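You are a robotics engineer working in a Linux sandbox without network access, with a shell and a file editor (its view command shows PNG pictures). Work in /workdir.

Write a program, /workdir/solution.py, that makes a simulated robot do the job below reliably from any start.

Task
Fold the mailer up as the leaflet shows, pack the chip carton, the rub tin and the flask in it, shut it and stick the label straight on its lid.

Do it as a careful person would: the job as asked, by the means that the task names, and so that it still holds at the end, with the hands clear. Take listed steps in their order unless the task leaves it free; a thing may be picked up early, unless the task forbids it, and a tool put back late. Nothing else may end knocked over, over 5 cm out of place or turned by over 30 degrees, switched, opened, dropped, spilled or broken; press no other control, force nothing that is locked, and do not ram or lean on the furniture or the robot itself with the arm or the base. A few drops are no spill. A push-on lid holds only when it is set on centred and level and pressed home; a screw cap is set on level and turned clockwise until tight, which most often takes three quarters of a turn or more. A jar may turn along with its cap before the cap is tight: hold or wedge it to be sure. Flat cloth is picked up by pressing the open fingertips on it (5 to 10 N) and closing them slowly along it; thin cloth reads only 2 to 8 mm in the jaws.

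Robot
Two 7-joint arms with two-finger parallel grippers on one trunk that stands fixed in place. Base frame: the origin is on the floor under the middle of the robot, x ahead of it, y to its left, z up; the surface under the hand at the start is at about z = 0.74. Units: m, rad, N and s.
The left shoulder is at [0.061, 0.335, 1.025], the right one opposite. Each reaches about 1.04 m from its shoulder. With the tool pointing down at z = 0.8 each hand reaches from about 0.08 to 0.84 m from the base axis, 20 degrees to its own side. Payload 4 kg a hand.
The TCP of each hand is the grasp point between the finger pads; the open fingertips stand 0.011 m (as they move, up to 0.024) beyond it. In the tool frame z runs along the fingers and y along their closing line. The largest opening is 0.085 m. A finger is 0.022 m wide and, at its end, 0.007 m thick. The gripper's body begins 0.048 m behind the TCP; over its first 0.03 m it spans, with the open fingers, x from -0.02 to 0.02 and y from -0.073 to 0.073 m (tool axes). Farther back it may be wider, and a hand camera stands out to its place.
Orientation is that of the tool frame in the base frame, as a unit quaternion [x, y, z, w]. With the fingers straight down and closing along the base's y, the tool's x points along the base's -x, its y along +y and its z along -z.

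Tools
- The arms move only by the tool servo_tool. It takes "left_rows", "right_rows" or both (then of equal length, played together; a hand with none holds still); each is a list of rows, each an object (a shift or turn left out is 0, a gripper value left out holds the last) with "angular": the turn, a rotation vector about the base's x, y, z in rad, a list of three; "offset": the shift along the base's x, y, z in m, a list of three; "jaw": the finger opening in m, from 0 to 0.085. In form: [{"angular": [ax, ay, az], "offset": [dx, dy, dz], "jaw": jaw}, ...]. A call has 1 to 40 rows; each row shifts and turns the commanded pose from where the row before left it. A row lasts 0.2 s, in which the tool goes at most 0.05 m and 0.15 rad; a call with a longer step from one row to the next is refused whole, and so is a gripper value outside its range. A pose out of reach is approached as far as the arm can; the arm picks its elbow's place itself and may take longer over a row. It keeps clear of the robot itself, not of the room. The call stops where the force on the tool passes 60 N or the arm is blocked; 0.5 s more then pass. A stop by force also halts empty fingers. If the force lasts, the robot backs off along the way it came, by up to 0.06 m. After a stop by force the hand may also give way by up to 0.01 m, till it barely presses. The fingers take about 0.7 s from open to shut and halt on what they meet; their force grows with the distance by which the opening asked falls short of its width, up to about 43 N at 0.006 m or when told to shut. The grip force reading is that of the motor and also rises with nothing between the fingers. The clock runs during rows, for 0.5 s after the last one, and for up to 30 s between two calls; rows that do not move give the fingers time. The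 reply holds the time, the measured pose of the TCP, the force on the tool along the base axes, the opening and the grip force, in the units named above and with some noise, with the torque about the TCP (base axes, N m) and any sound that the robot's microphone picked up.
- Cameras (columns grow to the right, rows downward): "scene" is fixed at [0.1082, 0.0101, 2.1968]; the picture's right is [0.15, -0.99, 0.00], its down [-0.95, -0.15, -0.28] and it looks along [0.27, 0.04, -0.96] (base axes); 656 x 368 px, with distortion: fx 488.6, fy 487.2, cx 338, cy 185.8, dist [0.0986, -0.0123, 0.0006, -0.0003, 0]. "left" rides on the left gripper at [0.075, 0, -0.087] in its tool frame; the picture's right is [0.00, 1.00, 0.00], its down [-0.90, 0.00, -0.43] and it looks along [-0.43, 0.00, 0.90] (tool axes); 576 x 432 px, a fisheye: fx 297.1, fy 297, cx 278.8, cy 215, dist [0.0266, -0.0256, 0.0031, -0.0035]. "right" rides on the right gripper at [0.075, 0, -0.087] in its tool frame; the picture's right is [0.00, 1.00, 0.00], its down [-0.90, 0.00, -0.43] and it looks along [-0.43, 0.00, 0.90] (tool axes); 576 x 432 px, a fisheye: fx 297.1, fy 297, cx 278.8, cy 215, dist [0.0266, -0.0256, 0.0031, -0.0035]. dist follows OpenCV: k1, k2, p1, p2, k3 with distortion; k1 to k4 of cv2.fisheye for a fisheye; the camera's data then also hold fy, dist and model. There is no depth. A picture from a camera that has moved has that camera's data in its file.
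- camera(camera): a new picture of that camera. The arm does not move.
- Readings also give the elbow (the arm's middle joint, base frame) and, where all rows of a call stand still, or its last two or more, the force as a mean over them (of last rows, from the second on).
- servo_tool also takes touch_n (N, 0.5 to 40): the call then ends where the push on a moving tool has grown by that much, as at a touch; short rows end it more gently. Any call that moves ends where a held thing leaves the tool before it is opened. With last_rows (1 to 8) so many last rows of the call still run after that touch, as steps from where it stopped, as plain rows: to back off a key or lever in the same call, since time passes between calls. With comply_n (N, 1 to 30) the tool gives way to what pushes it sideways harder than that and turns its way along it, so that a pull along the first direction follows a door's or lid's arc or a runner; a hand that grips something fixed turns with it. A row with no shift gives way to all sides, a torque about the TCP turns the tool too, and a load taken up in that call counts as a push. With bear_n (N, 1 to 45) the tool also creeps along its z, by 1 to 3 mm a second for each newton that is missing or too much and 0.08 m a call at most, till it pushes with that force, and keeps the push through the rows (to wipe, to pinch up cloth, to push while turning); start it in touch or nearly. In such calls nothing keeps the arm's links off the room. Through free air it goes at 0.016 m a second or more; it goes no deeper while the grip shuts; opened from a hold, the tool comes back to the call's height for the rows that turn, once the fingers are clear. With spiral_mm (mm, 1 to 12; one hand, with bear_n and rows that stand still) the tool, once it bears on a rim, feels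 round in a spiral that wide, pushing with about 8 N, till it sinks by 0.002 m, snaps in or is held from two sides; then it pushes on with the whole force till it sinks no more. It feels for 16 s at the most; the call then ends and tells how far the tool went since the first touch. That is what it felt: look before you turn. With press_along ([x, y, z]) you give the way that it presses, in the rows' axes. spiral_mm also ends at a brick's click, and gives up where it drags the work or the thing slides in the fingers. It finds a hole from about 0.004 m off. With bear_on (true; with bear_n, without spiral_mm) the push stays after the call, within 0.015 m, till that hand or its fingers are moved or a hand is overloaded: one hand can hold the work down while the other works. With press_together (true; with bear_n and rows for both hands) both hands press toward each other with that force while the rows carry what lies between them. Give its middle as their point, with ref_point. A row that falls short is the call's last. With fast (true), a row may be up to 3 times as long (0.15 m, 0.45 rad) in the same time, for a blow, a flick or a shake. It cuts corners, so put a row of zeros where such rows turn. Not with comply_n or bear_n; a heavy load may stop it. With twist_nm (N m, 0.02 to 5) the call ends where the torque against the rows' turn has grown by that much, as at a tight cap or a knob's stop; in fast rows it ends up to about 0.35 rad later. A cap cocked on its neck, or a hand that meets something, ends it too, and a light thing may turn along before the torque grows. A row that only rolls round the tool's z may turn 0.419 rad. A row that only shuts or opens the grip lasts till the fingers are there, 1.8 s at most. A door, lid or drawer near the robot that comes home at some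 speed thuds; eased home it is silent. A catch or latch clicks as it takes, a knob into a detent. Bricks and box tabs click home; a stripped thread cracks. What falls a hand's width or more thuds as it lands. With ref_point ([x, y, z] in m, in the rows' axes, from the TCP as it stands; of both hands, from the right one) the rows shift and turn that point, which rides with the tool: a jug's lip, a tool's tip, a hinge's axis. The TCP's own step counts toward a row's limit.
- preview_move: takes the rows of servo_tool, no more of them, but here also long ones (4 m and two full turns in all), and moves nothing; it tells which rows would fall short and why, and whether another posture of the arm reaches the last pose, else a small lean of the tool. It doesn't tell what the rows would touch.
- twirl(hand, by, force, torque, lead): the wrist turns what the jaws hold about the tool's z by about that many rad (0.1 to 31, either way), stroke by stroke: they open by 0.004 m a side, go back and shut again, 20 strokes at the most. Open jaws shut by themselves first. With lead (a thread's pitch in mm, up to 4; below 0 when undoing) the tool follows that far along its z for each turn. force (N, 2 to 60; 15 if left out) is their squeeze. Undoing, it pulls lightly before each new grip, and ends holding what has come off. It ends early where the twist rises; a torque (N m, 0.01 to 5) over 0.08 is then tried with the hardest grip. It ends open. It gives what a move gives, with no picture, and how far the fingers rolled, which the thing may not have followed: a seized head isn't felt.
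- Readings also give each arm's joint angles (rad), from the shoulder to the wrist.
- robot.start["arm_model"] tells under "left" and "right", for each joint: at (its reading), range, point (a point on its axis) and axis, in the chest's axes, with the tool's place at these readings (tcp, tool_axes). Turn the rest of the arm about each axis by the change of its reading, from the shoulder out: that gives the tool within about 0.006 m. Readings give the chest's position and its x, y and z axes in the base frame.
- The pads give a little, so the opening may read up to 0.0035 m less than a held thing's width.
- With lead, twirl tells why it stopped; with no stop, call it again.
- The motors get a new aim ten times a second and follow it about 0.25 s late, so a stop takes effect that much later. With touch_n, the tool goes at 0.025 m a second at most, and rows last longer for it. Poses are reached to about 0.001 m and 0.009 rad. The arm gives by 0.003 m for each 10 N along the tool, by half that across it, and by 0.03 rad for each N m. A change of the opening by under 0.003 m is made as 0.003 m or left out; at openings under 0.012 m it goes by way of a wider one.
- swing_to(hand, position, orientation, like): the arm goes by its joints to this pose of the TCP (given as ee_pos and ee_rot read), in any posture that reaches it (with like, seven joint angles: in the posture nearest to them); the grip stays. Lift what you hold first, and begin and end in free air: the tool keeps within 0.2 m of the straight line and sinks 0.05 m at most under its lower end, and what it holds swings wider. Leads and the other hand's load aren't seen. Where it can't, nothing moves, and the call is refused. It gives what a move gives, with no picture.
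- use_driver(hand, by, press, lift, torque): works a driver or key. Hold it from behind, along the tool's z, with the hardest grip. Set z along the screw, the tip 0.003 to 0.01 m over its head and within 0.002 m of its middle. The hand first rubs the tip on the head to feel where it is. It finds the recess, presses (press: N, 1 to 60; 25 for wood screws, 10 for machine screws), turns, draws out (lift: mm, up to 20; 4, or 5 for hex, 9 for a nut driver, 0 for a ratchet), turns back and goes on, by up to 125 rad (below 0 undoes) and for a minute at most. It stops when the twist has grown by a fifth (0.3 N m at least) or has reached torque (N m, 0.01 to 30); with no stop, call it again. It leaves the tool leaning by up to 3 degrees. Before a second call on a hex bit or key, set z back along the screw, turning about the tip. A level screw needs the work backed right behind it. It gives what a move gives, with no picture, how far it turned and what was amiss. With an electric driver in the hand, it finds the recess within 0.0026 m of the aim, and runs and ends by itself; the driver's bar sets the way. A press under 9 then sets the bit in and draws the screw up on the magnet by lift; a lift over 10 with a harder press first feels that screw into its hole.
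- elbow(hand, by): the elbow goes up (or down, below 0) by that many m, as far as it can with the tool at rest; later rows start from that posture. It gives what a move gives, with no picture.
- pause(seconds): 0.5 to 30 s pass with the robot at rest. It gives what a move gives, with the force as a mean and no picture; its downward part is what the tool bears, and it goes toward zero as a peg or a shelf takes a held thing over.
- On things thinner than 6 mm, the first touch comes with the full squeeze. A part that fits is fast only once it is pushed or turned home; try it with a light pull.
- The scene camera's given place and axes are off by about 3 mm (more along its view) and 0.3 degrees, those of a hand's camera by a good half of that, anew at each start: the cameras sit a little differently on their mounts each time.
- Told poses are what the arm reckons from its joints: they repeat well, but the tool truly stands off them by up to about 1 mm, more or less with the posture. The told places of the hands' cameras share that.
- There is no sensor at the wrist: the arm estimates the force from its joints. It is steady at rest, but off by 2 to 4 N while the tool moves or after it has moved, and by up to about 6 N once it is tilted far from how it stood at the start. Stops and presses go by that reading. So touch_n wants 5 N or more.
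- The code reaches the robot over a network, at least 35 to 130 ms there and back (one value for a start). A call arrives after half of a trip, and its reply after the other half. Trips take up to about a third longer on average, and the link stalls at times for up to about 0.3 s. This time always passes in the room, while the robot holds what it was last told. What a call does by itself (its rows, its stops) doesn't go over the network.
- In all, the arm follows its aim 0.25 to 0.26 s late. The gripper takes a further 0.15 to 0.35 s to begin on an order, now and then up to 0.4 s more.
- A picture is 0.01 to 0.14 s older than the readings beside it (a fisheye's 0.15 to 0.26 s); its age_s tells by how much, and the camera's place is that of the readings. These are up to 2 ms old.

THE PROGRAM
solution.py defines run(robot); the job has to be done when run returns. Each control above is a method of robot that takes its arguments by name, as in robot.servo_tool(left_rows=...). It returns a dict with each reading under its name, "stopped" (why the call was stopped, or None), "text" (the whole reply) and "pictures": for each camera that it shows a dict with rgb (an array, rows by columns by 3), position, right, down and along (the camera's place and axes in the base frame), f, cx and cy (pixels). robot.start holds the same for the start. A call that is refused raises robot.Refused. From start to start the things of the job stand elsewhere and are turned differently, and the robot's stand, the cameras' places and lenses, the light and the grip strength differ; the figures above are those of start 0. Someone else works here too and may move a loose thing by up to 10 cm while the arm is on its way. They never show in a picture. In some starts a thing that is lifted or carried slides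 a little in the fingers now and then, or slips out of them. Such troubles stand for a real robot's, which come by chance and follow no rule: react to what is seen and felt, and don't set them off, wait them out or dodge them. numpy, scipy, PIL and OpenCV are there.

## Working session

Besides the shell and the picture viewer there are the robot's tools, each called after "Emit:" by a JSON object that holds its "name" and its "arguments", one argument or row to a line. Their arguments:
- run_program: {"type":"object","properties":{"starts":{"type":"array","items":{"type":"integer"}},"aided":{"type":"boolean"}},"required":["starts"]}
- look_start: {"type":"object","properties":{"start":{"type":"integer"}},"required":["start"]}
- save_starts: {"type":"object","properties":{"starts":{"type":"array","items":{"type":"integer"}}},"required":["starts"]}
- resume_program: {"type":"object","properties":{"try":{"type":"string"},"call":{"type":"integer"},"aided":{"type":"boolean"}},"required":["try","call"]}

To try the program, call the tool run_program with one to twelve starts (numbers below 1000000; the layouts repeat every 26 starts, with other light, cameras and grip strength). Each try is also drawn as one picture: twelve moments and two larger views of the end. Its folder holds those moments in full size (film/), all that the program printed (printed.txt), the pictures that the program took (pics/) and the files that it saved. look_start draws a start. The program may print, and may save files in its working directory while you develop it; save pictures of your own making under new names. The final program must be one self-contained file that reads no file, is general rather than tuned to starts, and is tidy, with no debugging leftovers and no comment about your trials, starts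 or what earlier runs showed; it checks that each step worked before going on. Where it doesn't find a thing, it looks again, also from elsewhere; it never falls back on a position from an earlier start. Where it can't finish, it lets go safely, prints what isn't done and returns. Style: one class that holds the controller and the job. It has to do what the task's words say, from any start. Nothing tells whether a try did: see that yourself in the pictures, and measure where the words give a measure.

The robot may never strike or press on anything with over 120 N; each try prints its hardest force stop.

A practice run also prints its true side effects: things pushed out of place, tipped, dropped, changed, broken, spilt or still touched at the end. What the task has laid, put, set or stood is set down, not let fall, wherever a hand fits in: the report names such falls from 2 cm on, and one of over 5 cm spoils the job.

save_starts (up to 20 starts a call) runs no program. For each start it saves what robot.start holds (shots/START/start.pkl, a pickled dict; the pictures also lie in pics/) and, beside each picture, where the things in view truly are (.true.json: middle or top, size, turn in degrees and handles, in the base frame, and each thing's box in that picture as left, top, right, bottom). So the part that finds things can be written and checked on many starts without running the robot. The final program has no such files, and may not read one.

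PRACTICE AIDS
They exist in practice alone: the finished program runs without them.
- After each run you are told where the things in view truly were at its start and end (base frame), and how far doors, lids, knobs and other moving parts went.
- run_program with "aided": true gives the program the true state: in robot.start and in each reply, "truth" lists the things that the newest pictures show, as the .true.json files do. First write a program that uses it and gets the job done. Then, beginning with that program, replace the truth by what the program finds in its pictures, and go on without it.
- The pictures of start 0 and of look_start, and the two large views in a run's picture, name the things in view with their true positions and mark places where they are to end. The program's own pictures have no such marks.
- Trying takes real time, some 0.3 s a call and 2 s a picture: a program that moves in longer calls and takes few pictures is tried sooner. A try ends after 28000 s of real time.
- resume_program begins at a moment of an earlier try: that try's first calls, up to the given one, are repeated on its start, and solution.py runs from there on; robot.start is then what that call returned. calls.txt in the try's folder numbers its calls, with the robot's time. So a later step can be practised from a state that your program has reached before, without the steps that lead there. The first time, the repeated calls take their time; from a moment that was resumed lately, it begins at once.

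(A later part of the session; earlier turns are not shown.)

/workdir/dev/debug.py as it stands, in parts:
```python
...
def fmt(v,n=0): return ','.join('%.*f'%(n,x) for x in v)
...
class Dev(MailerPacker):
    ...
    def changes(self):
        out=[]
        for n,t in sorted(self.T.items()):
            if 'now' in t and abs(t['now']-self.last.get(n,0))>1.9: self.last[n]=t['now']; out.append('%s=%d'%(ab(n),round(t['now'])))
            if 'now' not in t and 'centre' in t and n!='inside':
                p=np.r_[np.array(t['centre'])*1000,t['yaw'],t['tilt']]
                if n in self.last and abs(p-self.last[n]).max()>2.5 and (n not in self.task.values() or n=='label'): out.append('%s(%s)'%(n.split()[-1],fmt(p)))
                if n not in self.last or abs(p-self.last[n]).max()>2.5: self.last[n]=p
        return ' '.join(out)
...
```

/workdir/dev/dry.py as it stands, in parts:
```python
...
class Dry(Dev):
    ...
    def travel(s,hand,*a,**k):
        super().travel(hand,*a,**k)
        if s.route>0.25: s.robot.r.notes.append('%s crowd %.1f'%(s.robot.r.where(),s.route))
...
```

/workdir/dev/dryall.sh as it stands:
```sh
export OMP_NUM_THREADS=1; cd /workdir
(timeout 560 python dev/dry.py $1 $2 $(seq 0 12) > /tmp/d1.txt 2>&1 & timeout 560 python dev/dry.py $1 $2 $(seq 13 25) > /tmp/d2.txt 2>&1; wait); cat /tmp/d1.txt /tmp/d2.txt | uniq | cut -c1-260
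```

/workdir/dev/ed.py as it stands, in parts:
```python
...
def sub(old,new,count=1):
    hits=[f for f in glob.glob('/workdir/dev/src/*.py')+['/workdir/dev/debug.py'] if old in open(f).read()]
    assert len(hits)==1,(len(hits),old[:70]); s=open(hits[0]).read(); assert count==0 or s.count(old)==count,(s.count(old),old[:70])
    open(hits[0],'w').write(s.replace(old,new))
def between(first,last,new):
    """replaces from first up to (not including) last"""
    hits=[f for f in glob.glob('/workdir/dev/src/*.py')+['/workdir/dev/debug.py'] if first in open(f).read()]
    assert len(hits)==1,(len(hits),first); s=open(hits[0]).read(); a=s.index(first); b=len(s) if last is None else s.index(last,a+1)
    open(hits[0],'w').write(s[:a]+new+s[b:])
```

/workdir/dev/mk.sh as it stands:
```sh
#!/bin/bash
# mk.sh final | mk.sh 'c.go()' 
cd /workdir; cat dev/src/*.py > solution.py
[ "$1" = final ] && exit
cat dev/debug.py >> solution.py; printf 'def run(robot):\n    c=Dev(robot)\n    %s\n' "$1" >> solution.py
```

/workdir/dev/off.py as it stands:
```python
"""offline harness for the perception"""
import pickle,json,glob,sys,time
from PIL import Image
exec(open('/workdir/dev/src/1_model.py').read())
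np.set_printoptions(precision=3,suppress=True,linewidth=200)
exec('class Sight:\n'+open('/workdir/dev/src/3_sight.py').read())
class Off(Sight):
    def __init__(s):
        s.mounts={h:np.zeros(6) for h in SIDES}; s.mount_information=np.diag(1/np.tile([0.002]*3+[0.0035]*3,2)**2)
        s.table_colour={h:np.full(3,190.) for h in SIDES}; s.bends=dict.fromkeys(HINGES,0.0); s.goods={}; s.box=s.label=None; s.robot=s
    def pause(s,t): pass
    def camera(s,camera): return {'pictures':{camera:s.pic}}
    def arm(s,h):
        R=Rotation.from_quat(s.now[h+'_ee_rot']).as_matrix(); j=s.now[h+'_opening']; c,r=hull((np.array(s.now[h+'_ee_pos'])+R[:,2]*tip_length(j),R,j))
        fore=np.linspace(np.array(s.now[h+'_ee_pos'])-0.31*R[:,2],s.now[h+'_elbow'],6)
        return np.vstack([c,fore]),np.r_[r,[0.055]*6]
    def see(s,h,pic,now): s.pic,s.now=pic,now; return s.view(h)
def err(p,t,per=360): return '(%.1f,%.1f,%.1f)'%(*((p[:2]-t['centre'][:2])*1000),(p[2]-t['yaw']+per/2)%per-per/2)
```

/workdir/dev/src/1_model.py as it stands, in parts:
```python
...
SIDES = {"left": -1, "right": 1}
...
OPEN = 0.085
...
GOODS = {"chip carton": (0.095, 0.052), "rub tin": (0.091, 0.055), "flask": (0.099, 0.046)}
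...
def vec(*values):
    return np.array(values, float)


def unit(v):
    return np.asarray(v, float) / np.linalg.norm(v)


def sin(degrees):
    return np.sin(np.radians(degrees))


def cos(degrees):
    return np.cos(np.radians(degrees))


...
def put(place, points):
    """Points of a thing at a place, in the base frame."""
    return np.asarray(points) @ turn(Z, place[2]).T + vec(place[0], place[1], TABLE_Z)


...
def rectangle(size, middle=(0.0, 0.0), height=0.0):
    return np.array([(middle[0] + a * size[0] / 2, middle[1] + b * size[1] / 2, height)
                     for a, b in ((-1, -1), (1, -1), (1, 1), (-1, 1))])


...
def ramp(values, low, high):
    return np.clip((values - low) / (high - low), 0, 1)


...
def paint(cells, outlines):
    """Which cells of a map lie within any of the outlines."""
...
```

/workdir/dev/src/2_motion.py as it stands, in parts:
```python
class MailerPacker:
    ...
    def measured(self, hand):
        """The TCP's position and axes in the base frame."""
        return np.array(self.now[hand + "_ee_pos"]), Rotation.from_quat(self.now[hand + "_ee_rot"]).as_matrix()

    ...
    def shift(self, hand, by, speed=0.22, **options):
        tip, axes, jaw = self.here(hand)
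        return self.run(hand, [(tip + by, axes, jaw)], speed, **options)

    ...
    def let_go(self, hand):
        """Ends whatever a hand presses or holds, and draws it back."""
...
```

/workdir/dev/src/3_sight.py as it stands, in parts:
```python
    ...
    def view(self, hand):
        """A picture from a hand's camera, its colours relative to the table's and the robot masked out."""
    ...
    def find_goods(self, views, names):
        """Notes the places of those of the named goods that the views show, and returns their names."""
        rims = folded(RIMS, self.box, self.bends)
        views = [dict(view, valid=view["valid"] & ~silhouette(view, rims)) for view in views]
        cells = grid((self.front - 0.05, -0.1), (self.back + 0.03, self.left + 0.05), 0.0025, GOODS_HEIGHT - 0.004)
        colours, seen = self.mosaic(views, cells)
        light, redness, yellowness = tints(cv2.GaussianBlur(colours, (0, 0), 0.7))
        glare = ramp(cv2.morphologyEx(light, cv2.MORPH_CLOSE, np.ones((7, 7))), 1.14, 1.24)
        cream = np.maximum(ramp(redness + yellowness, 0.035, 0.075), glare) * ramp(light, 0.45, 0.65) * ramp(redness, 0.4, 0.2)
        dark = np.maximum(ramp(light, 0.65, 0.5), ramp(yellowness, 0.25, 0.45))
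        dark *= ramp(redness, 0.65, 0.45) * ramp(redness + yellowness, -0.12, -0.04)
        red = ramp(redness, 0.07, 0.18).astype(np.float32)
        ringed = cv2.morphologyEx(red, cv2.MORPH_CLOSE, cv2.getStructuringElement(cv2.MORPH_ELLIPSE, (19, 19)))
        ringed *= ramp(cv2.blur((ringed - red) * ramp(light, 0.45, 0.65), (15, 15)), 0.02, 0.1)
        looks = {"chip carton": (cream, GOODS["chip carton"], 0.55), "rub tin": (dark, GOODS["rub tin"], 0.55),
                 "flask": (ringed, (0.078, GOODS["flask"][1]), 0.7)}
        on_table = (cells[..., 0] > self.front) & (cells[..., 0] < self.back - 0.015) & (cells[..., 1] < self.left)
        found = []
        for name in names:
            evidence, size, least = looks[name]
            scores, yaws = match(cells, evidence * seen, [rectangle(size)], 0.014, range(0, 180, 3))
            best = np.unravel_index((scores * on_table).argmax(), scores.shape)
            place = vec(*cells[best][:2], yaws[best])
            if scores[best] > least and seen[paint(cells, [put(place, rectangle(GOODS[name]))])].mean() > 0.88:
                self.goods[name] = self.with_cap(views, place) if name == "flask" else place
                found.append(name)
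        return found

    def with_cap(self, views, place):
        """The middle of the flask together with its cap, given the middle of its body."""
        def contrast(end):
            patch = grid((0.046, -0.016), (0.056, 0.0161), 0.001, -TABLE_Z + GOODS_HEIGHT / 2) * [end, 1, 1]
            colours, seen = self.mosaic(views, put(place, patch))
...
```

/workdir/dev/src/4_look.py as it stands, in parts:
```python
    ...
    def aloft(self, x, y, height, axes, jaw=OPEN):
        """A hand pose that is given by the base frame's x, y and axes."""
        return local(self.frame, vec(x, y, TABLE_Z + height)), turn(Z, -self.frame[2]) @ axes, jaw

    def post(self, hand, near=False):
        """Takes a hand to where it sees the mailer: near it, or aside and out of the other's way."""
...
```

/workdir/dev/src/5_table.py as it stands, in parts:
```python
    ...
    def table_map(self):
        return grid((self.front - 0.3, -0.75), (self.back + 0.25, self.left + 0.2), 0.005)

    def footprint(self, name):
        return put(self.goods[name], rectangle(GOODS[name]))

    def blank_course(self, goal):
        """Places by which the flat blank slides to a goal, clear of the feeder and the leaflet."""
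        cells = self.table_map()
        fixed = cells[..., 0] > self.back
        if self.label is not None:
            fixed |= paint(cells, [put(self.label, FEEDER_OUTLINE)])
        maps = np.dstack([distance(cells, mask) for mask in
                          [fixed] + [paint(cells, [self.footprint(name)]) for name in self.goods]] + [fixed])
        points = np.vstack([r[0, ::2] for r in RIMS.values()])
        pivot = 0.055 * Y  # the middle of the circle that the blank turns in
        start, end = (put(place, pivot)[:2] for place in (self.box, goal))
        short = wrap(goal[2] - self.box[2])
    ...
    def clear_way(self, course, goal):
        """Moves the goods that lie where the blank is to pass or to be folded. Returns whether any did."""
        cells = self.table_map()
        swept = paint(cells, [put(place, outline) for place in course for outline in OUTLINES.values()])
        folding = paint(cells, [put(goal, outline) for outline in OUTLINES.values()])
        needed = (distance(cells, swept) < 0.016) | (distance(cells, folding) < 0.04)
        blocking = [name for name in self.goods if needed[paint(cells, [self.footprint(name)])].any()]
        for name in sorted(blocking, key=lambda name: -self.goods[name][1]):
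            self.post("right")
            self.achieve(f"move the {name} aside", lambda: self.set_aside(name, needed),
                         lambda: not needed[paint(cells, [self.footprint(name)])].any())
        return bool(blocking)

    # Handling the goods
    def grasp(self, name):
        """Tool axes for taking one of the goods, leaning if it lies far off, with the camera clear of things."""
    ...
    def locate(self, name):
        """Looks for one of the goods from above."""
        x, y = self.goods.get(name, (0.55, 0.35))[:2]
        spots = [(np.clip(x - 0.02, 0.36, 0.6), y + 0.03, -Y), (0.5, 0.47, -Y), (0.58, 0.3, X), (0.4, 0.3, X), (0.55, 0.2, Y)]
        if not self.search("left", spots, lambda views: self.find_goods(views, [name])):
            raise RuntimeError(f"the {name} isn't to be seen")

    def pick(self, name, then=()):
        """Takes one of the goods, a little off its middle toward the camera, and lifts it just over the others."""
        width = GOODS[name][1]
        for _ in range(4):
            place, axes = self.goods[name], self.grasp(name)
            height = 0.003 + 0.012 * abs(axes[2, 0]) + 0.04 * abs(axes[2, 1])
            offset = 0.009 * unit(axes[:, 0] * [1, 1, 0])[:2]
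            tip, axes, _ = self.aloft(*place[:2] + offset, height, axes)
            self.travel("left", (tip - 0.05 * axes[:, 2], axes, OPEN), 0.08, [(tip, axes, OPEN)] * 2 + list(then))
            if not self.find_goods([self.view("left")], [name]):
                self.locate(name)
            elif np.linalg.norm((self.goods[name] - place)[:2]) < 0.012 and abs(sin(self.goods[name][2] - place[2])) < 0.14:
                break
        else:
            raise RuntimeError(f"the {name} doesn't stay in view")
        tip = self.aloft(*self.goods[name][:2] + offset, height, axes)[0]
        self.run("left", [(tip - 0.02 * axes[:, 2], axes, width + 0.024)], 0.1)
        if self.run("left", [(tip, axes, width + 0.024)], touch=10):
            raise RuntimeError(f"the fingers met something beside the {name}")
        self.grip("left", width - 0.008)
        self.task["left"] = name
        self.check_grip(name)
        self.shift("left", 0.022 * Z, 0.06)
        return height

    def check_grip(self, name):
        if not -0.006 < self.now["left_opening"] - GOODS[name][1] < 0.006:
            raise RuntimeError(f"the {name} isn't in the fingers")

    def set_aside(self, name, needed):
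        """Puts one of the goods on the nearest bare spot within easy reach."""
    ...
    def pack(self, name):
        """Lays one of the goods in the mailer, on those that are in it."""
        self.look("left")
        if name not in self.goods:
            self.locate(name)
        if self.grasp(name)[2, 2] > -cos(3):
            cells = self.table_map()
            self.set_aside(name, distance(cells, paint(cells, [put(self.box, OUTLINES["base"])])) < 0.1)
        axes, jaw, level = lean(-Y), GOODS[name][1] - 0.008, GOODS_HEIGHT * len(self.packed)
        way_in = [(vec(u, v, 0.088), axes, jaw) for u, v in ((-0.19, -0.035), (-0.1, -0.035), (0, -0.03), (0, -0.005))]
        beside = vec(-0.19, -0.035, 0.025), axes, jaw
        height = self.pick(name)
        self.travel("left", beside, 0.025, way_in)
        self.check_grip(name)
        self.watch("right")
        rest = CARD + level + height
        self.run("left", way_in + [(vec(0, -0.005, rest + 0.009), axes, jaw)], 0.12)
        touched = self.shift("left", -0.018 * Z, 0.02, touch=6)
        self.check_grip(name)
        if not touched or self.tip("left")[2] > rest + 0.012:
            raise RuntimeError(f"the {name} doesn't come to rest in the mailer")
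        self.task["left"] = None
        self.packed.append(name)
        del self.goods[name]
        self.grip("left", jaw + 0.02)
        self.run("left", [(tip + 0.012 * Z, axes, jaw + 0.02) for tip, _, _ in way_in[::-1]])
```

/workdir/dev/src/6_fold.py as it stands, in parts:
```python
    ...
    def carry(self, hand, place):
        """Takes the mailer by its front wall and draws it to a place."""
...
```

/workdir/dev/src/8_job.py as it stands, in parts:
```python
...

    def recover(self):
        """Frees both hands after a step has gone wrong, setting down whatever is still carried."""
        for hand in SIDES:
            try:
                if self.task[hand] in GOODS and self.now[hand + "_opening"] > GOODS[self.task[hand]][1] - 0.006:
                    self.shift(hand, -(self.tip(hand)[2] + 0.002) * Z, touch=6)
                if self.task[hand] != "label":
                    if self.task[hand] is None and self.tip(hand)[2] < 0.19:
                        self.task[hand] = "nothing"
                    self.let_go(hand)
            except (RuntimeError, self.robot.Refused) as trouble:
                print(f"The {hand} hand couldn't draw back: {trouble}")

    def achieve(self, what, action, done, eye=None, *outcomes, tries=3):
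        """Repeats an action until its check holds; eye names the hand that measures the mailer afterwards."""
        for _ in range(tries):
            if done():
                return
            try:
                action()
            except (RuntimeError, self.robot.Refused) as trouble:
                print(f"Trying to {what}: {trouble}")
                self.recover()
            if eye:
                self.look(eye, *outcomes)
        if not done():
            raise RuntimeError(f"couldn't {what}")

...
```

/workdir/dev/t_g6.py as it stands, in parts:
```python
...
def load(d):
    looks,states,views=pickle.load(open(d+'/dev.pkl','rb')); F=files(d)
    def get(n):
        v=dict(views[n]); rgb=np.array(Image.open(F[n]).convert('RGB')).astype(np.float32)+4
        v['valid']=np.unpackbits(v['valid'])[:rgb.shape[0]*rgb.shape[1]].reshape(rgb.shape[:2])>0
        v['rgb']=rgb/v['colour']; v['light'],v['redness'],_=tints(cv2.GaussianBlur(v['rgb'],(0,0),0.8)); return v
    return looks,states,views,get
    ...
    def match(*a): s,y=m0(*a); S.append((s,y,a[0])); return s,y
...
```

View /workdir/pics/m.png

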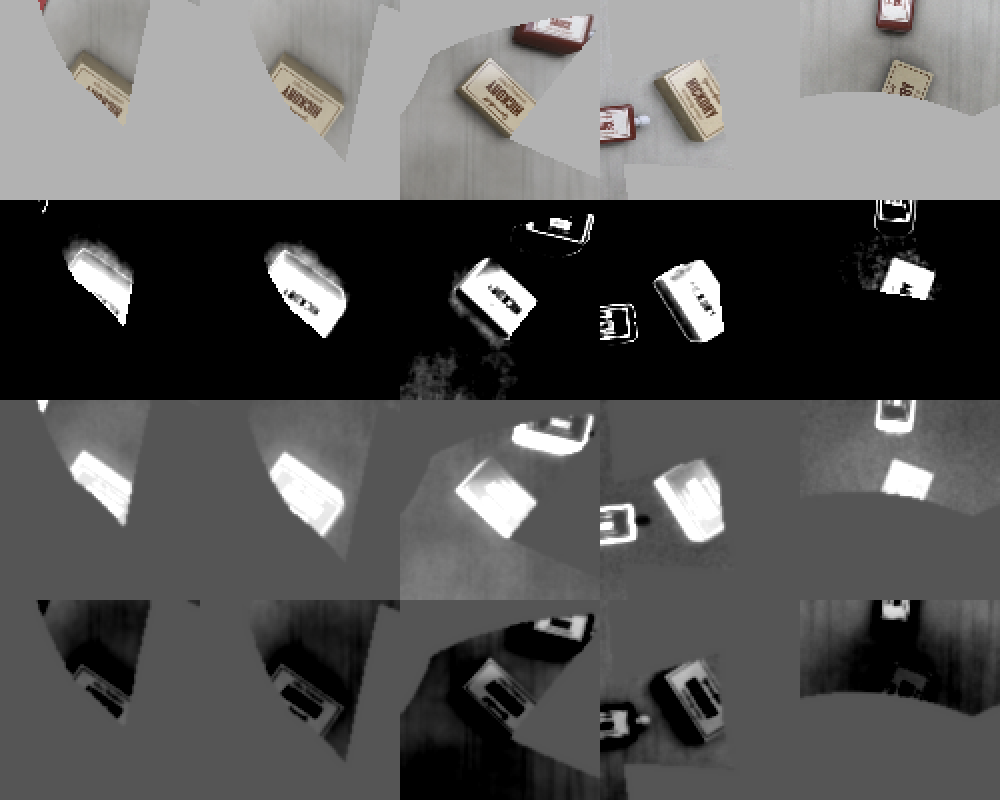

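```bash
cd /workdir/dev; cat > P <<'E'
#!/usr/bin/env python
"""P runprefix : goods in the box frame as the lid is begun"""
import sys,glob,pickle,numpy as np
for d in sorted(d for a in sys.argv[1:] for d in glob.glob('/workdir/runs/%s*'%a)):
    looks,states,views=pickle.load(open(d+'/dev.pkl','rb')); out={}
    for n,v in sorted(views.items()):
        T=v['truth']; m=T.get('mailer')
        for g in ('chip carton','rub tin','flask'):
            t=T.get(g)
            if t and m and not t.get('old') and not m.get('old'):
                a=np.radians(m['yaw']); p=np.array(t['centre'])-[*m['centre'][:2],0.74]; u,w=p[0]*np.cos(a)+p[1]*np.sin(a),-p[0]*np.sin(a)+p[1]*np.cos(a)
                if abs(u)<0.09 and abs(w)<0.06 and p[2]<0.07: out[g]='%s(%.0f,%.0f,%.0f y%.0f t%.0f)'%(g.split()[-1],u*1e3,w*1e3,p[2]*1e3,(t['yaw']-m['yaw'])%180-90,t['tilt'])
    print(d[-11:],*out.values())
E
chmod +x P; ./P 067; ls ../runs/067_start38; grep -h -E "^[0-9]+ .*(carton|tin|flask)\(" ../runs/067*/log.txt | grep -v -E "pick<|set_aside|pack<|let_go<set" | cut -c1-150 | head -30
```

```text
067_start33 carton(1,8,11 y0 t0) tin(1,2,27 y-1 t0) flask(1,4,43 y1 t0)
067_start38 carton(3,7,11 y1 t0) tin(-2,2,27 y0 t0) flask(1,7,43 y-2 t0)
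067_start42 carton(-1,3,11 y1 t0) tin(-2,6,27 y0 t0) flask(-1,6,43 y0 t0)
067_start47 carton(1,1,11 y-1 t0) tin(-0,6,27 y-1 t0) flask(2,7,43 y-2 t0)
067_start51 carton(1,7,11 y0 t0) tin(1,5,27 y1 t0) flask(1,6,43 y0 t0)
067_start53 carton(1,4,11 y0 t0) tin(-1,4,27 y1 t0) flask(-0,4,43 y0 t0)
067_start55 carton(0,10,11 y0 t0) tin(-2,4,27 y3 t0) flask(1,7,43 y0 t0)
067_start57 carton(-1,3,11 y1 t0) tin(-2,4,27 y-1 t0) flask(0,3,43 y0 t0)
067_start61
067_start65 carton(-1,1,11 y0 t0) tin(0,3,27 y0 t0) flask(1,5,43 y0 t0)
calls.txt
dev.pkl
film
film.png
log.txt
pics
printed.txt
solution.py
396 811s carry<draw l(-180,-8,44) F(2,-0,1) o3.2  | carton(539,99,751,0,0) flask(536,99,783,-179,0) mailer(531,99,742,-90,0) tin(534,98,767,-1,0)
413 839s fold_wing<act l(-42,50,138) F(2,-3,-0)  | bw=90 flask(537,100,783,180,0) lw=172
415 847s fold_wing<act l(-102,16,137) F(1,-1,-0)  | carton(542,100,751,0,0) flask(538,100,783,-180,0) lw=100 mailer(534,100,741,-90,0) tin(537,99,767,
434 884s fold_wing<act r(101,14,138) F(-1,-0,-0)  | carton(545,100,751,0,0) flask(541,100,783,-180,0) rw=100
454 923s fold_tuck<steer l(-50,21,180) F(2,-2,4) o3.2  | flask(542,100,783,180,0) tin(540,100,767,-2,0) t=99
459 933s carry<draw l(-183,-10,43) F(-1,2,-2) o2.7  | carton(538,99,751,0,0) flask(537,101,783,-3,0) mailer(531,101,742,-90,0) tin(533,103,767,0,0)
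479 973s fold_wing<act  | carton(541,98,751,-1,0) flask(540,100,783,-4,0) tin(536,103,767,-1,0)
497 1006s fold_wing<act r(41,47,138) F(1,-1,1)  | flask(543,101,783,-3,0) rw=172
499 1013s fold_wing<act r(101,13,139) F(0,2,1)  | carton(544,98,751,-1,0) rw=100
500 1014s fold_wing<act r(181,-16,138) F(-1,2,-0)  | tin(539,103,767,-1,0)
416 886s take_handle<carry l(-51,-59,43) F(2,0,-0) o2.9  | tin(488,-28,767,180,0)
417 889s carry<draw l(-181,-10,43) F(1,1,-4) o3.2  | carton(534,101,751,-179,0) flask(538,101,783,0,0) mailer(532,100,742,-90,0) tin(537,102,767,-180,
436 925s fold_wing<act l(-41,50,137) F(-2,-3,-3)  | lw=172 tin(538,101,767,180,0)
438 932s fold_wing<act l(-103,15,138) F(1,2,-4)  | lw=100 tin(539,102,767,-180,0)
440 935s let_go<fold_wing r(51,61,228) F(4,4,1) o30.1  | carton(537,101,751,-179,0)
455 962s fold_wing<act r(39,48,138) F(4,1,-2)  | flask(541,100,783,1,0) rw=172
456 967s fold_wing<act  | carton(540,100,751,-178,0) mailer(537,99,742,-89,0) tin(542,101,767,-179,0)
478 1018s hold_tuck<fold_tuck l(-51,56,226) F(-0,-0,-1) o3.2  | flask(544,100,783,1,0)
404 805s carry<draw l(-153,-12,43) F(1,1,-2) o3.1  | carton(530,98,751,179,0) flask(537,97,783,-2,0) mailer(530,99,742,-90,0) tin(536,99,767,-1,0)
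423 839s fold_wing<act l(-41,50,137) F(-0,-3,-1)  | carton(535,98,751,179,0) flask(541,97,783,-3,0) lw=172 mailer(534,99,742,-91,0) tin(540,99,767,-2,
442 876s fold_wing<act r(40,48,138) F(2,-1,-3)  | carton(539,98,751,179,0) flask(545,97,783,-2,0) mailer(539,99,742,-90,0) rw=172 tin(544,99,767,-1,0)
228 495s travel<lift_side l(-259,-1,6) F(-0,-0,1)  | tin(547,361,748,-143,0)
229 496s lift_side<roll_side l(-251,-1,0) F(-3,-1,4)  | tin(566,374,748,-143,0)
397 832s carry<draw l(-182,-10,43) F(1,1,1) o2.7  | carton(538,101,751,0,0) flask(537,101,783,1,0) mailer(532,102,742,-90,0) tin(536,101,767,-179,0)
414 859s fold_wing<act l(-41,50,137) F(1,-2,0)  | carton(541,101,751,-1,0) flask(540,101,783,0,0) lw=172 mailer(535,102,742,-91,0) tin(540,100,767,-18
433 895s fold_wing<act r(39,48,139) F(1,-3,2)  | carton(544,102,751,0,0) flask(543,102,783,1,0) mailer(538,103,742,-90,0) rw=172
434 900s fold_wing<act  | l=2 tin(544,101,767,-179,0)
522 1106s smooth_label<stick_label l(64,30,77) F(1,0,1)  | flask(546,102,783,0,0)
525 1132s smooth_label<stick_label l(25,-12,76) F(-0,-1,-1)  | carton(547,102,751,0,0)
371 747s take_handle<carry l(-51,-58,43) F(-1,-1,2) o2.7  | tin(485,-8,767,180,0)
```

```bash
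cd /workdir/dev; grep -l "tin(566,374" ../runs/067*/log.txt; grep -h -E "tin\(|tin:" $(grep -l "tin(566,374" ../runs/067*/log.txt) | cut -c1-160 | head -12;  grep -E "^[0-9]+ .*(carton|tin|flask|label|mailer)\(" ../runs/067*/log.txt | grep -v -E "pick<|set_aside|pack<|let_go<set|fold_wing|carry<|slide_blank|lay_label|take_label|smooth|hold_tuck|take_handle|fold_tuck|shut" | sed 's/..\/runs\/067_//; s/\/log.txt//' | cut -c1-150 | head -50
```

```text
../runs/067_start51/log.txt
  GOODS [6, 8, 12, 14] carton:(-2.4,-0.7,0.0) tin:(-1.6,-2.6,2.0) flask:(-2.0,3.0,-2.0)
  GOODS [25] tin:(0.1,-0.7,-1.0)
  GOODS [28] tin:(2.0,-2.3,-1.0)
  GOODS [40] tin:(0.9,-2.0,0.0)
228 495s travel<lift_side l(-259,-1,6) F(-0,-0,1)  | tin(547,361,748,-143,0)
229 496s lift_side<roll_side l(-251,-1,0) F(-3,-1,4)  | tin(566,374,748,-143,0)
  GOODS [347] tin:(-7.9,-2.3,-1.0)
  GOODS [350] tin:(-0.9,-1.2,-1.0)
397 832s carry<draw l(-182,-10,43) F(1,1,1) o2.7  | carton(538,101,751,0,0) flask(537,101,783,1,0) mailer(532,102,742,-90,0) tin(536,101,767,-179,0)
414 859s fold_wing<act l(-41,50,137) F(1,-2,0)  | carton(541,101,751,-1,0) flask(540,101,783,0,0) lw=172 mailer(535,102,742,-91,0) tin(540,100,767,-180,0)
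434 900s fold_wing<act  | l=2 tin(544,101,767,-179,0)
start33:177 376s overfold<stand_front l(20,-6,41) F(-5,-11,19)  | fw=142 lfe=-8 mailer(458,-20,741,-92,0) rfe=-8
start33:231 499s lift_side<roll_side l(-239,1,30) F(-5,-2,0) r(54,-60,44) F(6,-2,1) o2.9  | liw=11 low=2 lwt=11 mailer(458,-24,742,-92,0)
start33:233 503s lift_side<roll_side l(-189,-0,83) F(-2,-0,-2)  | low=14 lwt=44 mailer(458,-21,742,-92,0)
start33:289 635s lift_side<roll_side l(-54,-60,43) F(-4,-4,-1) o2.9 r(239,1,30) F(4,1,1)  | mailer(449,44,742,-90,0) riw=12 rwt=12
start33:291 639s lift_side<roll_side r(189,0,83) F(0,-2,-2)  | mailer(450,41,742,-90,0) riw=12 rwt=1
start38:159 317s travel<press r(194,0,8) F(-1,1,-0)  | mailer(446,-18,742,-92,0)
start38:252 511s fold_ears<act l(-62,30,31) F(-0,1,0)  | bw=85 lbe=147 mailer(449,-19,742,-94,0)
start38:326 707s lift_side<roll_side l(-52,-61,43) F(-5,0,2) o3.1 r(238,1,30) F(5,3,1)  | mailer(438,-5,742,-90,0) riw=13 rwt=13
start38:329 712s lift_side<roll_side l(-49,-60,43) F(1,0,1) o2.7 r(255,-0,58) F(-1,3,1)  | mailer(438,-8,742,-90,1) riw=9 rwt=16
start42:182 410s overfold<stand_front l(18,-10,41) F(-6,-11,20)  | fw=142 lfe=-8 mailer(453,14,741,-90,0) rfe=-8
start47:155 317s overfold<stand_front r(-22,-10,40) F(6,-12,21)  | fw=143 lfe=-8 mailer(449,58,741,-89,0) rfe=-8
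start47:205 432s lift_side<roll_side l(-239,1,30) F(-5,0,0)  | liw=12 lwt=12 mailer(450,55,742,-90,0)
start47:207 436s lift_side<roll_side l(-188,0,83) F(1,-1,0)  | liw=12 lwt=6 mailer(450,58,742,-89,0)
start47:279 596s lift_side<roll_side l(-51,-60,44) F(-7,-0,0) o2.7 r(239,1,28) F(9,1,1)  | mailer(449,171,742,-90,0) riw=12 rwt=12
start47:281 600s lift_side<roll_side l(-49,-60,43) F(-1,-0,-1) o2.7 r(189,-1,83) F(1,-1,-2)  | mailer(450,168,742,-90,0) riw=11 rwt=3
start51:178 376s overfold<stand_front l(20,-9,40) F(-4,-12,20)  | fw=142 lfe=-8 mailer(464,-11,741,-92,0) rfe=-8
start51:228 495s travel<lift_side l(-259,-1,6) F(-0,-0,1)  | tin(547,361,748,-143,0)
start51:229 496s lift_side<roll_side l(-251,-1,0) F(-3,-1,4)  | tin(566,374,748,-143,0)
start51:290 640s lift_side<roll_side l(-51,-61,43) F(-6,-0,3) o3.2 r(238,1,30) F(6,1,2)  | mailer(457,103,742,-90,0) riw=13 rwt=13
start51:293 646s lift_side<roll_side l(-49,-61,43) F(-1,0,3) o2.7 r(255,-0,58) F(-1,1,0)  | mailer(458,100,742,-90,1) riw=9 rwt=17
start53:133 285s overfold<stand_front r(-20,-9,41) F(6,-12,22)  | fw=142 lfe=-8 mailer(459,54,741,-90,0) rfe=-8
start53:165 340s travel<post l(-138,-22,198) F(-0,-0,0)  | mailer(456,54,742,-91,0)
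start53:184 401s lift_side<roll_side l(-239,-1,30) F(-8,-1,2)  | liw=12 lwt=12 mailer(456,51,742,-91,0)
start53:186 404s lift_side<roll_side l(-189,-1,83) F(-3,-0,0)  | liw=9 lwt=4 mailer(456,54,742,-91,0)
start53:247 551s lift_side<roll_side l(-51,-59,44) F(-5,-3,2) o2.7 r(239,-0,28) F(7,1,2)  | mailer(451,166,742,-90,0) riw=12 rwt=12
start53:249 555s lift_side<roll_side r(189,-1,82) F(2,-0,1)  | mailer(451,163,742,-90,0) riw=13 rwt=1
start55:165 374s overfold<stand_front l(21,-11,40) F(-7,-12,22)  | fw=143 lfe=-8 mailer(443,-25,741,-87,0) rfe=-8
start55:216 489s lift_side<roll_side l(-237,2,28) F(-7,-2,2) r(55,-59,44) F(10,3,5) o2.8  | liw=13 lwt=13 mailer(444,-29,742,-87,0)
start55:218 493s lift_side<roll_side l(-187,1,83) F(-1,-1,0) r(52,-59,44) F(4,4,3) o2.8  | liw=14 lwt=3 mailer(444,-26,742,-87,0)
start55:277 626s lift_side<roll_side l(-72,-60,46) F(-5,-1,4) o3.2 r(238,0,30) F(7,4,3)  | mailer(451,63,742,-90,0) riw=12 row=2 rwt=12
start55:282 641s roll_side<act l(-70,-60,46) F(1,-2,4) o2.8 r(72,-0,78) F(1,3,2) o69.6  | mailer(451,60,742,-90,0) rbe=89 riw=15 row=88 rwt=70
start57:203 423s overfold<stand_front l(20,-10,40) F(-7,-11,24)  | fw=143 lfe=-8 mailer(447,-19,741,-90,0) rfe=-8
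start57:254 543s lift_side<roll_side l(-237,2,30) F(-4,3,2) r(54,-61,43) F(6,-3,6) o2.8  | liw=12 lwt=12 mailer(446,-22,741,-90,0)
start57:256 547s lift_side<roll_side l(-188,1,83) F(0,2,0)  | low=13 lwt=46 mailer(446,-19,742,-90,0)
start57:314 681s lift_side<roll_side l(-52,-60,43) F(-6,-1,2) o2.8 r(239,1,29) F(7,-1,2)  | mailer(449,50,742,-90,0) riw=13 rwt=13
start57:316 685s lift_side<roll_side r(190,0,83) F(3,0,-0)  | mailer(450,47,742,-90,0) row=13 rwt=39
start57:351 750s travel<pick l(-171,283,55) F(1,0,1)  | carton(741,170,748,-130,0)
start61:143 323s let_go<press r(29,35,53) F(1,2,-1)  | mailer(447,22,742,-91,0)
start61:196 439s overfold<stand_front l(21,-7,40) F(-3,-12,25)  | fw=142 lfe=-8 mailer(450,21,741,-92,0) rfe=-8
start61:248 562s lift_side<roll_side l(-239,0,29) F(-5,0,2)  | liw=11 lwt=11 mailer(449,18,742,-92,0)
start61:251 568s lift_side<roll_side l(-254,-1,58) F(0,-1,0)  | liw=4 low=0 lwt=22 mailer(449,21,742,-92,0)
start61:305 697s lift_side<roll_side l(-53,-58,43) F(-6,-3,0) o2.8 r(238,1,29) F(5,1,2)  | mailer(448,132,742,-90,0) riw=12 rwt=12
start61:308 703s lift_side<roll_side l(-51,-58,42) F(-0,-1,3) o2.8 r(254,-1,58) F(-1,-1,1)  | mailer(448,129,742,-90,0) riw=12 rwt=13
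start65:223 473s overfold<stand_front l(20,-5,41) F(-5,-9,22)  | fw=143 lfe=-8 mailer(463,-19,741,-93,0) rfe=-8
start65:277 600s lift_side<roll_side l(-239,1,29) F(-7,1,2) r(54,-60,44) F(5,-3,4) o2.7  | liw=12 lwt=12 mailer(462,-22,742,-93,0)
start65:279 604s lift_side<roll_side l(-189,-1,83) F(-2,0,-2)  | low=13 lwt=48 mailer(462,-19,742,-93,0)
start65:335 737s lift_side<roll_side l(-52,-61,43) F(-6,-0,3) o3.2 r(239,1,30) F(7,2,2)  | mailer(463,-16,742,-92,0) riw=13 rwt=13
start65:338 743s lift_side<roll_side r(255,1,58) F(-1,-1,-1)  | mailer(463,-19,742,-92,0) riw=21 rwt=5
start65:518 1076s travel<post l(-289,-19,199) F(1,1,1)  | tin(538,100,767,-180,0)
```

```bash
cd /workdir/dev; python - <<'E'
from ed import *
between("        glare = ramp(", "        return found\n", '''        glare = ramp(cv2.morphologyEx(light, cv2.MORPH_CLOSE, np.ones((7, 7))), 1.14, 1.24)
        cream = np.maximum(ramp(redness + yellowness, 0.035, 0.075), glare)
        cream *= ramp(light, 0.45, 0.65) * ramp(redness, 0.4, 0.2)
        dark = np.maximum(ramp(light, 0.65, 0.5), ramp(yellowness, 0.25, 0.45))
        dark *= ramp(redness, 0.65, 0.45) * ramp(redness + yellowness, -0.12, -0.04)
        red = ramp(redness, 0.07, 0.18).astype(np.float32)
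        ringed = cv2.morphologyEx(red, cv2.MORPH_CLOSE, cv2.getStructuringElement(cv2.MORPH_ELLIPSE, (19, 19)))
        ringed *= ramp(cv2.blur((ringed - red) * ramp(light, 0.45, 0.65), (15, 15)), 0.02, 0.1)
        looks = {"chip carton": (cream, GOODS["chip carton"], 0.57), "rub tin": (dark, GOODS["rub tin"], 0.57),
                 "flask": (ringed, (0.078, GOODS["flask"][1]), 0.7)}
        on_table = (cells[..., 0] > self.front) & (cells[..., 0] < self.back - 0.015) & (cells[..., 1] < self.left)
        margins, yaws, found = {}, {}, []
        for name, (evidence, size, least) in looks.items():
            scores, yaws[name] = match(cells, evidence * seen, [rectangle(size)], 0.014, range(0, 180, 3))
            margins[name] = np.maximum(scores - least, 0) * on_table
        likeliest = cv2.dilate(np.max(list(margins.values()), 0), np.ones((21, 21)))
        for name in names:
            own = margins[name] * (margins[name] >= likeliest)
            best = np.unravel_index(own.argmax(), own.shape)
            place = vec(*cells[best][:2], yaws[name][best])
            if own[best] > 0 and seen[paint(cells, [put(place, rectangle(np.add(GOODS[name], 0.008)))])].mean() > 0.93:
                self.goods[name] = self.with_cap(views, place) if name == "flask" else place
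                found.append(name)
        return found
''')
E
cat ed.py; sed -n '/def find_goods/,/def with_cap/p' src/3_sight.py | tail -8; python t_g6.py 067
```

```text
import glob
def sub(old,new,count=1):
    hits=[f for f in glob.glob('/workdir/dev/src/*.py')+['/workdir/dev/debug.py'] if old in open(f).read()]
    assert len(hits)==1,(len(hits),old[:70]); s=open(hits[0]).read(); assert count==0 or s.count(old)==count,(s.count(old),old[:70])
    open(hits[0],'w').write(s.replace(old,new))
def between(first,last,new):
    """replaces from first up to (not including) last"""
    hits=[f for f in glob.glob('/workdir/dev/src/*.py')+['/workdir/dev/debug.py'] if first in open(f).read()]
    assert len(hits)==1,(len(hits),first); s=open(hits[0]).read(); a=s.index(first); b=len(s) if last is None else s.index(last,a+1)
    open(hits[0],'w').write(s[:a]+new+s[b:])
            place = vec(*cells[best][:2], yaws[name][best])
            if own[best] > 0 and seen[paint(cells, [put(place, rectangle(np.add(GOODS[name], 0.008)))])].mean() > 0.93:
                self.goods[name] = self.with_cap(views, place) if name == "flask" else place
                found.append(name)
        return found
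        return found

    def with_cap(self, views, place):
chip carton 57 found; lowest 0.65 0.69 0.71 0.72 0.73 0.73 0.76 0.76 | missed 0.68 0.72 0.76 0.77 0.77 0.81 | false 0.56@067_start42:25 0.59@067_start47:376 0.65@067_start57:70 | err 7.2 7.8 8.1 11.0 14.0 yaw 4 6 10
rub tin 54 found; lowest 0.68 0.69 0.69 0.74 0.78 0.78 0.79 0.80 | missed 0.37 0.46 0.51 0.65 0.66 0.79 | false 0.56@067_start33:46 0.61@067_start55:40 0.61@067_start47:25 | err 5.7 8.0 8.0 8.2 8.7 yaw 6 6 6
flask 69 found; lowest 0.84 0.86 0.89 0.90 0.90 0.91 0.91 0.91 | missed 0.67 0.67 0.74 0.74 0.75 0.75 | false 0.61@067_start38:46 0.61@067_start47:337 0.61@067_start42:28 | err 4.9 5.5 6.2 6.8 7.1 yaw 3 4 4
start57:82 rton 0.71/0.53 e14 y10
start57:353 rton 0.78/0.50 e11 y1
```

```bash
cd /workdir/dev; python - <<'E'
from ed import *
sub("        return found\n        return found\n","        return found\n")
between("    def pick(self", "        tip = self.aloft(*self.goods[name][:2] + offset", '''    def pick(self, name, then=()):
        """Takes one of the goods, a little off its middle toward the camera, and lifts it just over the others."""
        def stayed():
            off = self.goods[name] - place
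            return np.linalg.norm(off[:2]) < 0.012 and abs(sin(off[2])) < 0.14

        width, confirmed = GOODS[name][1], False
        for _ in range(4):
            place, axes = self.goods[name], self.grasp(name)
            height = 0.003 + 0.012 * abs(axes[2, 0]) + 0.04 * abs(axes[2, 1])
            offset = 0.009 * unit(axes[:, 0] * [1, 1, 0])[:2]
            tip, axes, _ = self.aloft(*place[:2] + offset, height, axes)
            self.travel("left", (tip - 0.05 * axes[:, 2], axes, OPEN), 0.08, [(tip, axes, OPEN)] * 2 + list(then))
            if not self.find_goods([self.view("left")], [name]) and not confirmed:
                self.locate(name)
                confirmed = stayed()
            elif stayed():
                break
        else:
            raise RuntimeError(f"the {name} doesn't stay put")
''')
sub('''        self.locate(name)
        cells = self.table_map()
        x, y = cells''','''        cells = self.table_map()
        x, y = cells''')
sub('''        blocking = [name for name in self.goods if needed[paint(cells, [self.footprint(name)])].any()]
        for name in sorted(blocking, key=lambda name: -self.goods[name][1]):
            self.post("right")
            self.achieve(f"move the {name} aside", lambda: self.set_aside(name, needed),
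                         lambda: not needed[paint(cells, [self.footprint(name)])].any())
        return bool(blocking)
''','''        blocking = sorted(filter(blocks, self.goods), key=lambda name: -self.goods[name][1])
        for name in blocking:
            self.post("right")
            self.achieve(f"move the {name} aside", lambda: remove(name), lambda: not blocks(name), tries=4)
        return bool(blocking)
''')
sub('''Returns whether any did."""
        cells = self.table_map()
''','''Returns whether any did."""
        def blocks(name):
            return needed[paint(cells, [self.footprint(name)])].any()

        def remove(name):
            self.locate(name)
            if blocks(name):
                self.set_aside(name, needed)

        cells = self.table_map()
''')
sub('''        if name not in self.goods:
            self.locate(name)
        if self.grasp''','''        self.locate(name)
        if self.grasp''')
between('''        self.run("left", way_in + [(vec(0, -0.005, rest''','''        self.task["left"] = None
        self.packed''','''        self.run("left", way_in, 0.12)
        touched = (self.run("left", [(vec(0, -0.005, rest + 0.009), axes, jaw)], touch=10)
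                   or self.shift("left", -(0.018 + level) * Z, 0.02, touch=6))
        self.check_grip(name)
        if not touched or self.tip("left")[2] > rest + 0.012:
            self.run("left", way_in[::-1] + [beside], 0.12)
            raise RuntimeError(f"the {name} doesn't come to rest in the mailer")
''')
between("    def recover(self)","    def achieve(self",'''    def recover(self, keep=("label",)):
        """Frees the hands after a step has gone wrong, setting down whatever they still carry."""
        for hand in SIDES:
            task = self.task[hand]
            if task in keep:
                continue
            try:
                if task in GOODS:
                    self.goods[task] = np.r_[self.measured(hand)[0][:2], self.goods[task][2]]
                if task == "label" or task in GOODS and self.now[hand + "_opening"] > GOODS[task][1] - 0.006:
                    self.shift(hand, -(self.tip(hand)[2] + 0.002) * Z, touch=6)
                if task is None and self.tip(hand)[2] < 0.19:
                    self.task[hand] = "nothing"
                self.let_go(hand)
            except (RuntimeError, self.robot.Refused) as trouble:
                print(f"The {hand} hand couldn't draw back: {trouble}")

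''')
sub("""            self.recover()


def run""","""            self.recover(keep=())


def run""")
sub('''            if 'now' not in t and 'centre' in t and n!='inside':
''','''            if n in GOODS and self.task['left']==n and not t.get('old'):
                P,A=self.measured('left'); q=np.r_[(t['centre']-P)@A*1000,t['tilt']-np.degrees(np.arccos(-A[2,2]))]
                if 'held' not in self.last or abs(q-self.last['held']).max()>2: self.last['held']=q; out.append('held(%s)'%fmt(q))
            if 'now' not in t and 'centre' in t and n!='inside':
''')
E
./mk.sh final; bash dryall.sh 0 9 2>&1 | tail -5; ./mk.sh 'c.go(0,9)'
```

```text
Traceback (most recent call last):
  File "/workdir/dev/dry.py", line 34, in <module>
    class Dry(Dev):
              ^^^
NameError: name 'Dev' is not defined
```

```bash
cd /workdir/dev; cat dryall.sh; timeout 550 bash dryall.sh 0 9 2>&1 | tail -8
```

```text
export OMP_NUM_THREADS=1; cd /workdir
(timeout 560 python dev/dry.py $1 $2 $(seq 0 12) > /tmp/d1.txt 2>&1 & timeout 560 python dev/dry.py $1 $2 $(seq 13 25) > /tmp/d2.txt 2>&1; wait); cat /tmp/d1.txt /tmp/d2.txt | uniq | cut -c1-260
18 975s cpu22 slides 2 aside 1 skew 60 swings 9 
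19 1029s cpu30 slides 3 aside 2 skew 60 swings 10 
20 981s cpu28 slides 3 aside 1 skew 60 swings 8 
21 932s cpu26 slides 2 aside 1 skew 75 swings 7 
22 953s cpu26 slides 2 aside 1 skew 75 swings 7 
23 1035s cpu23 slides 3 aside 2 skew 60 swings 7 
24 971s cpu24 slides 2 aside 1 skew 60 swings 10 
25 968s cpu47 slides 2 aside 1 skew 45 swings 9 
```

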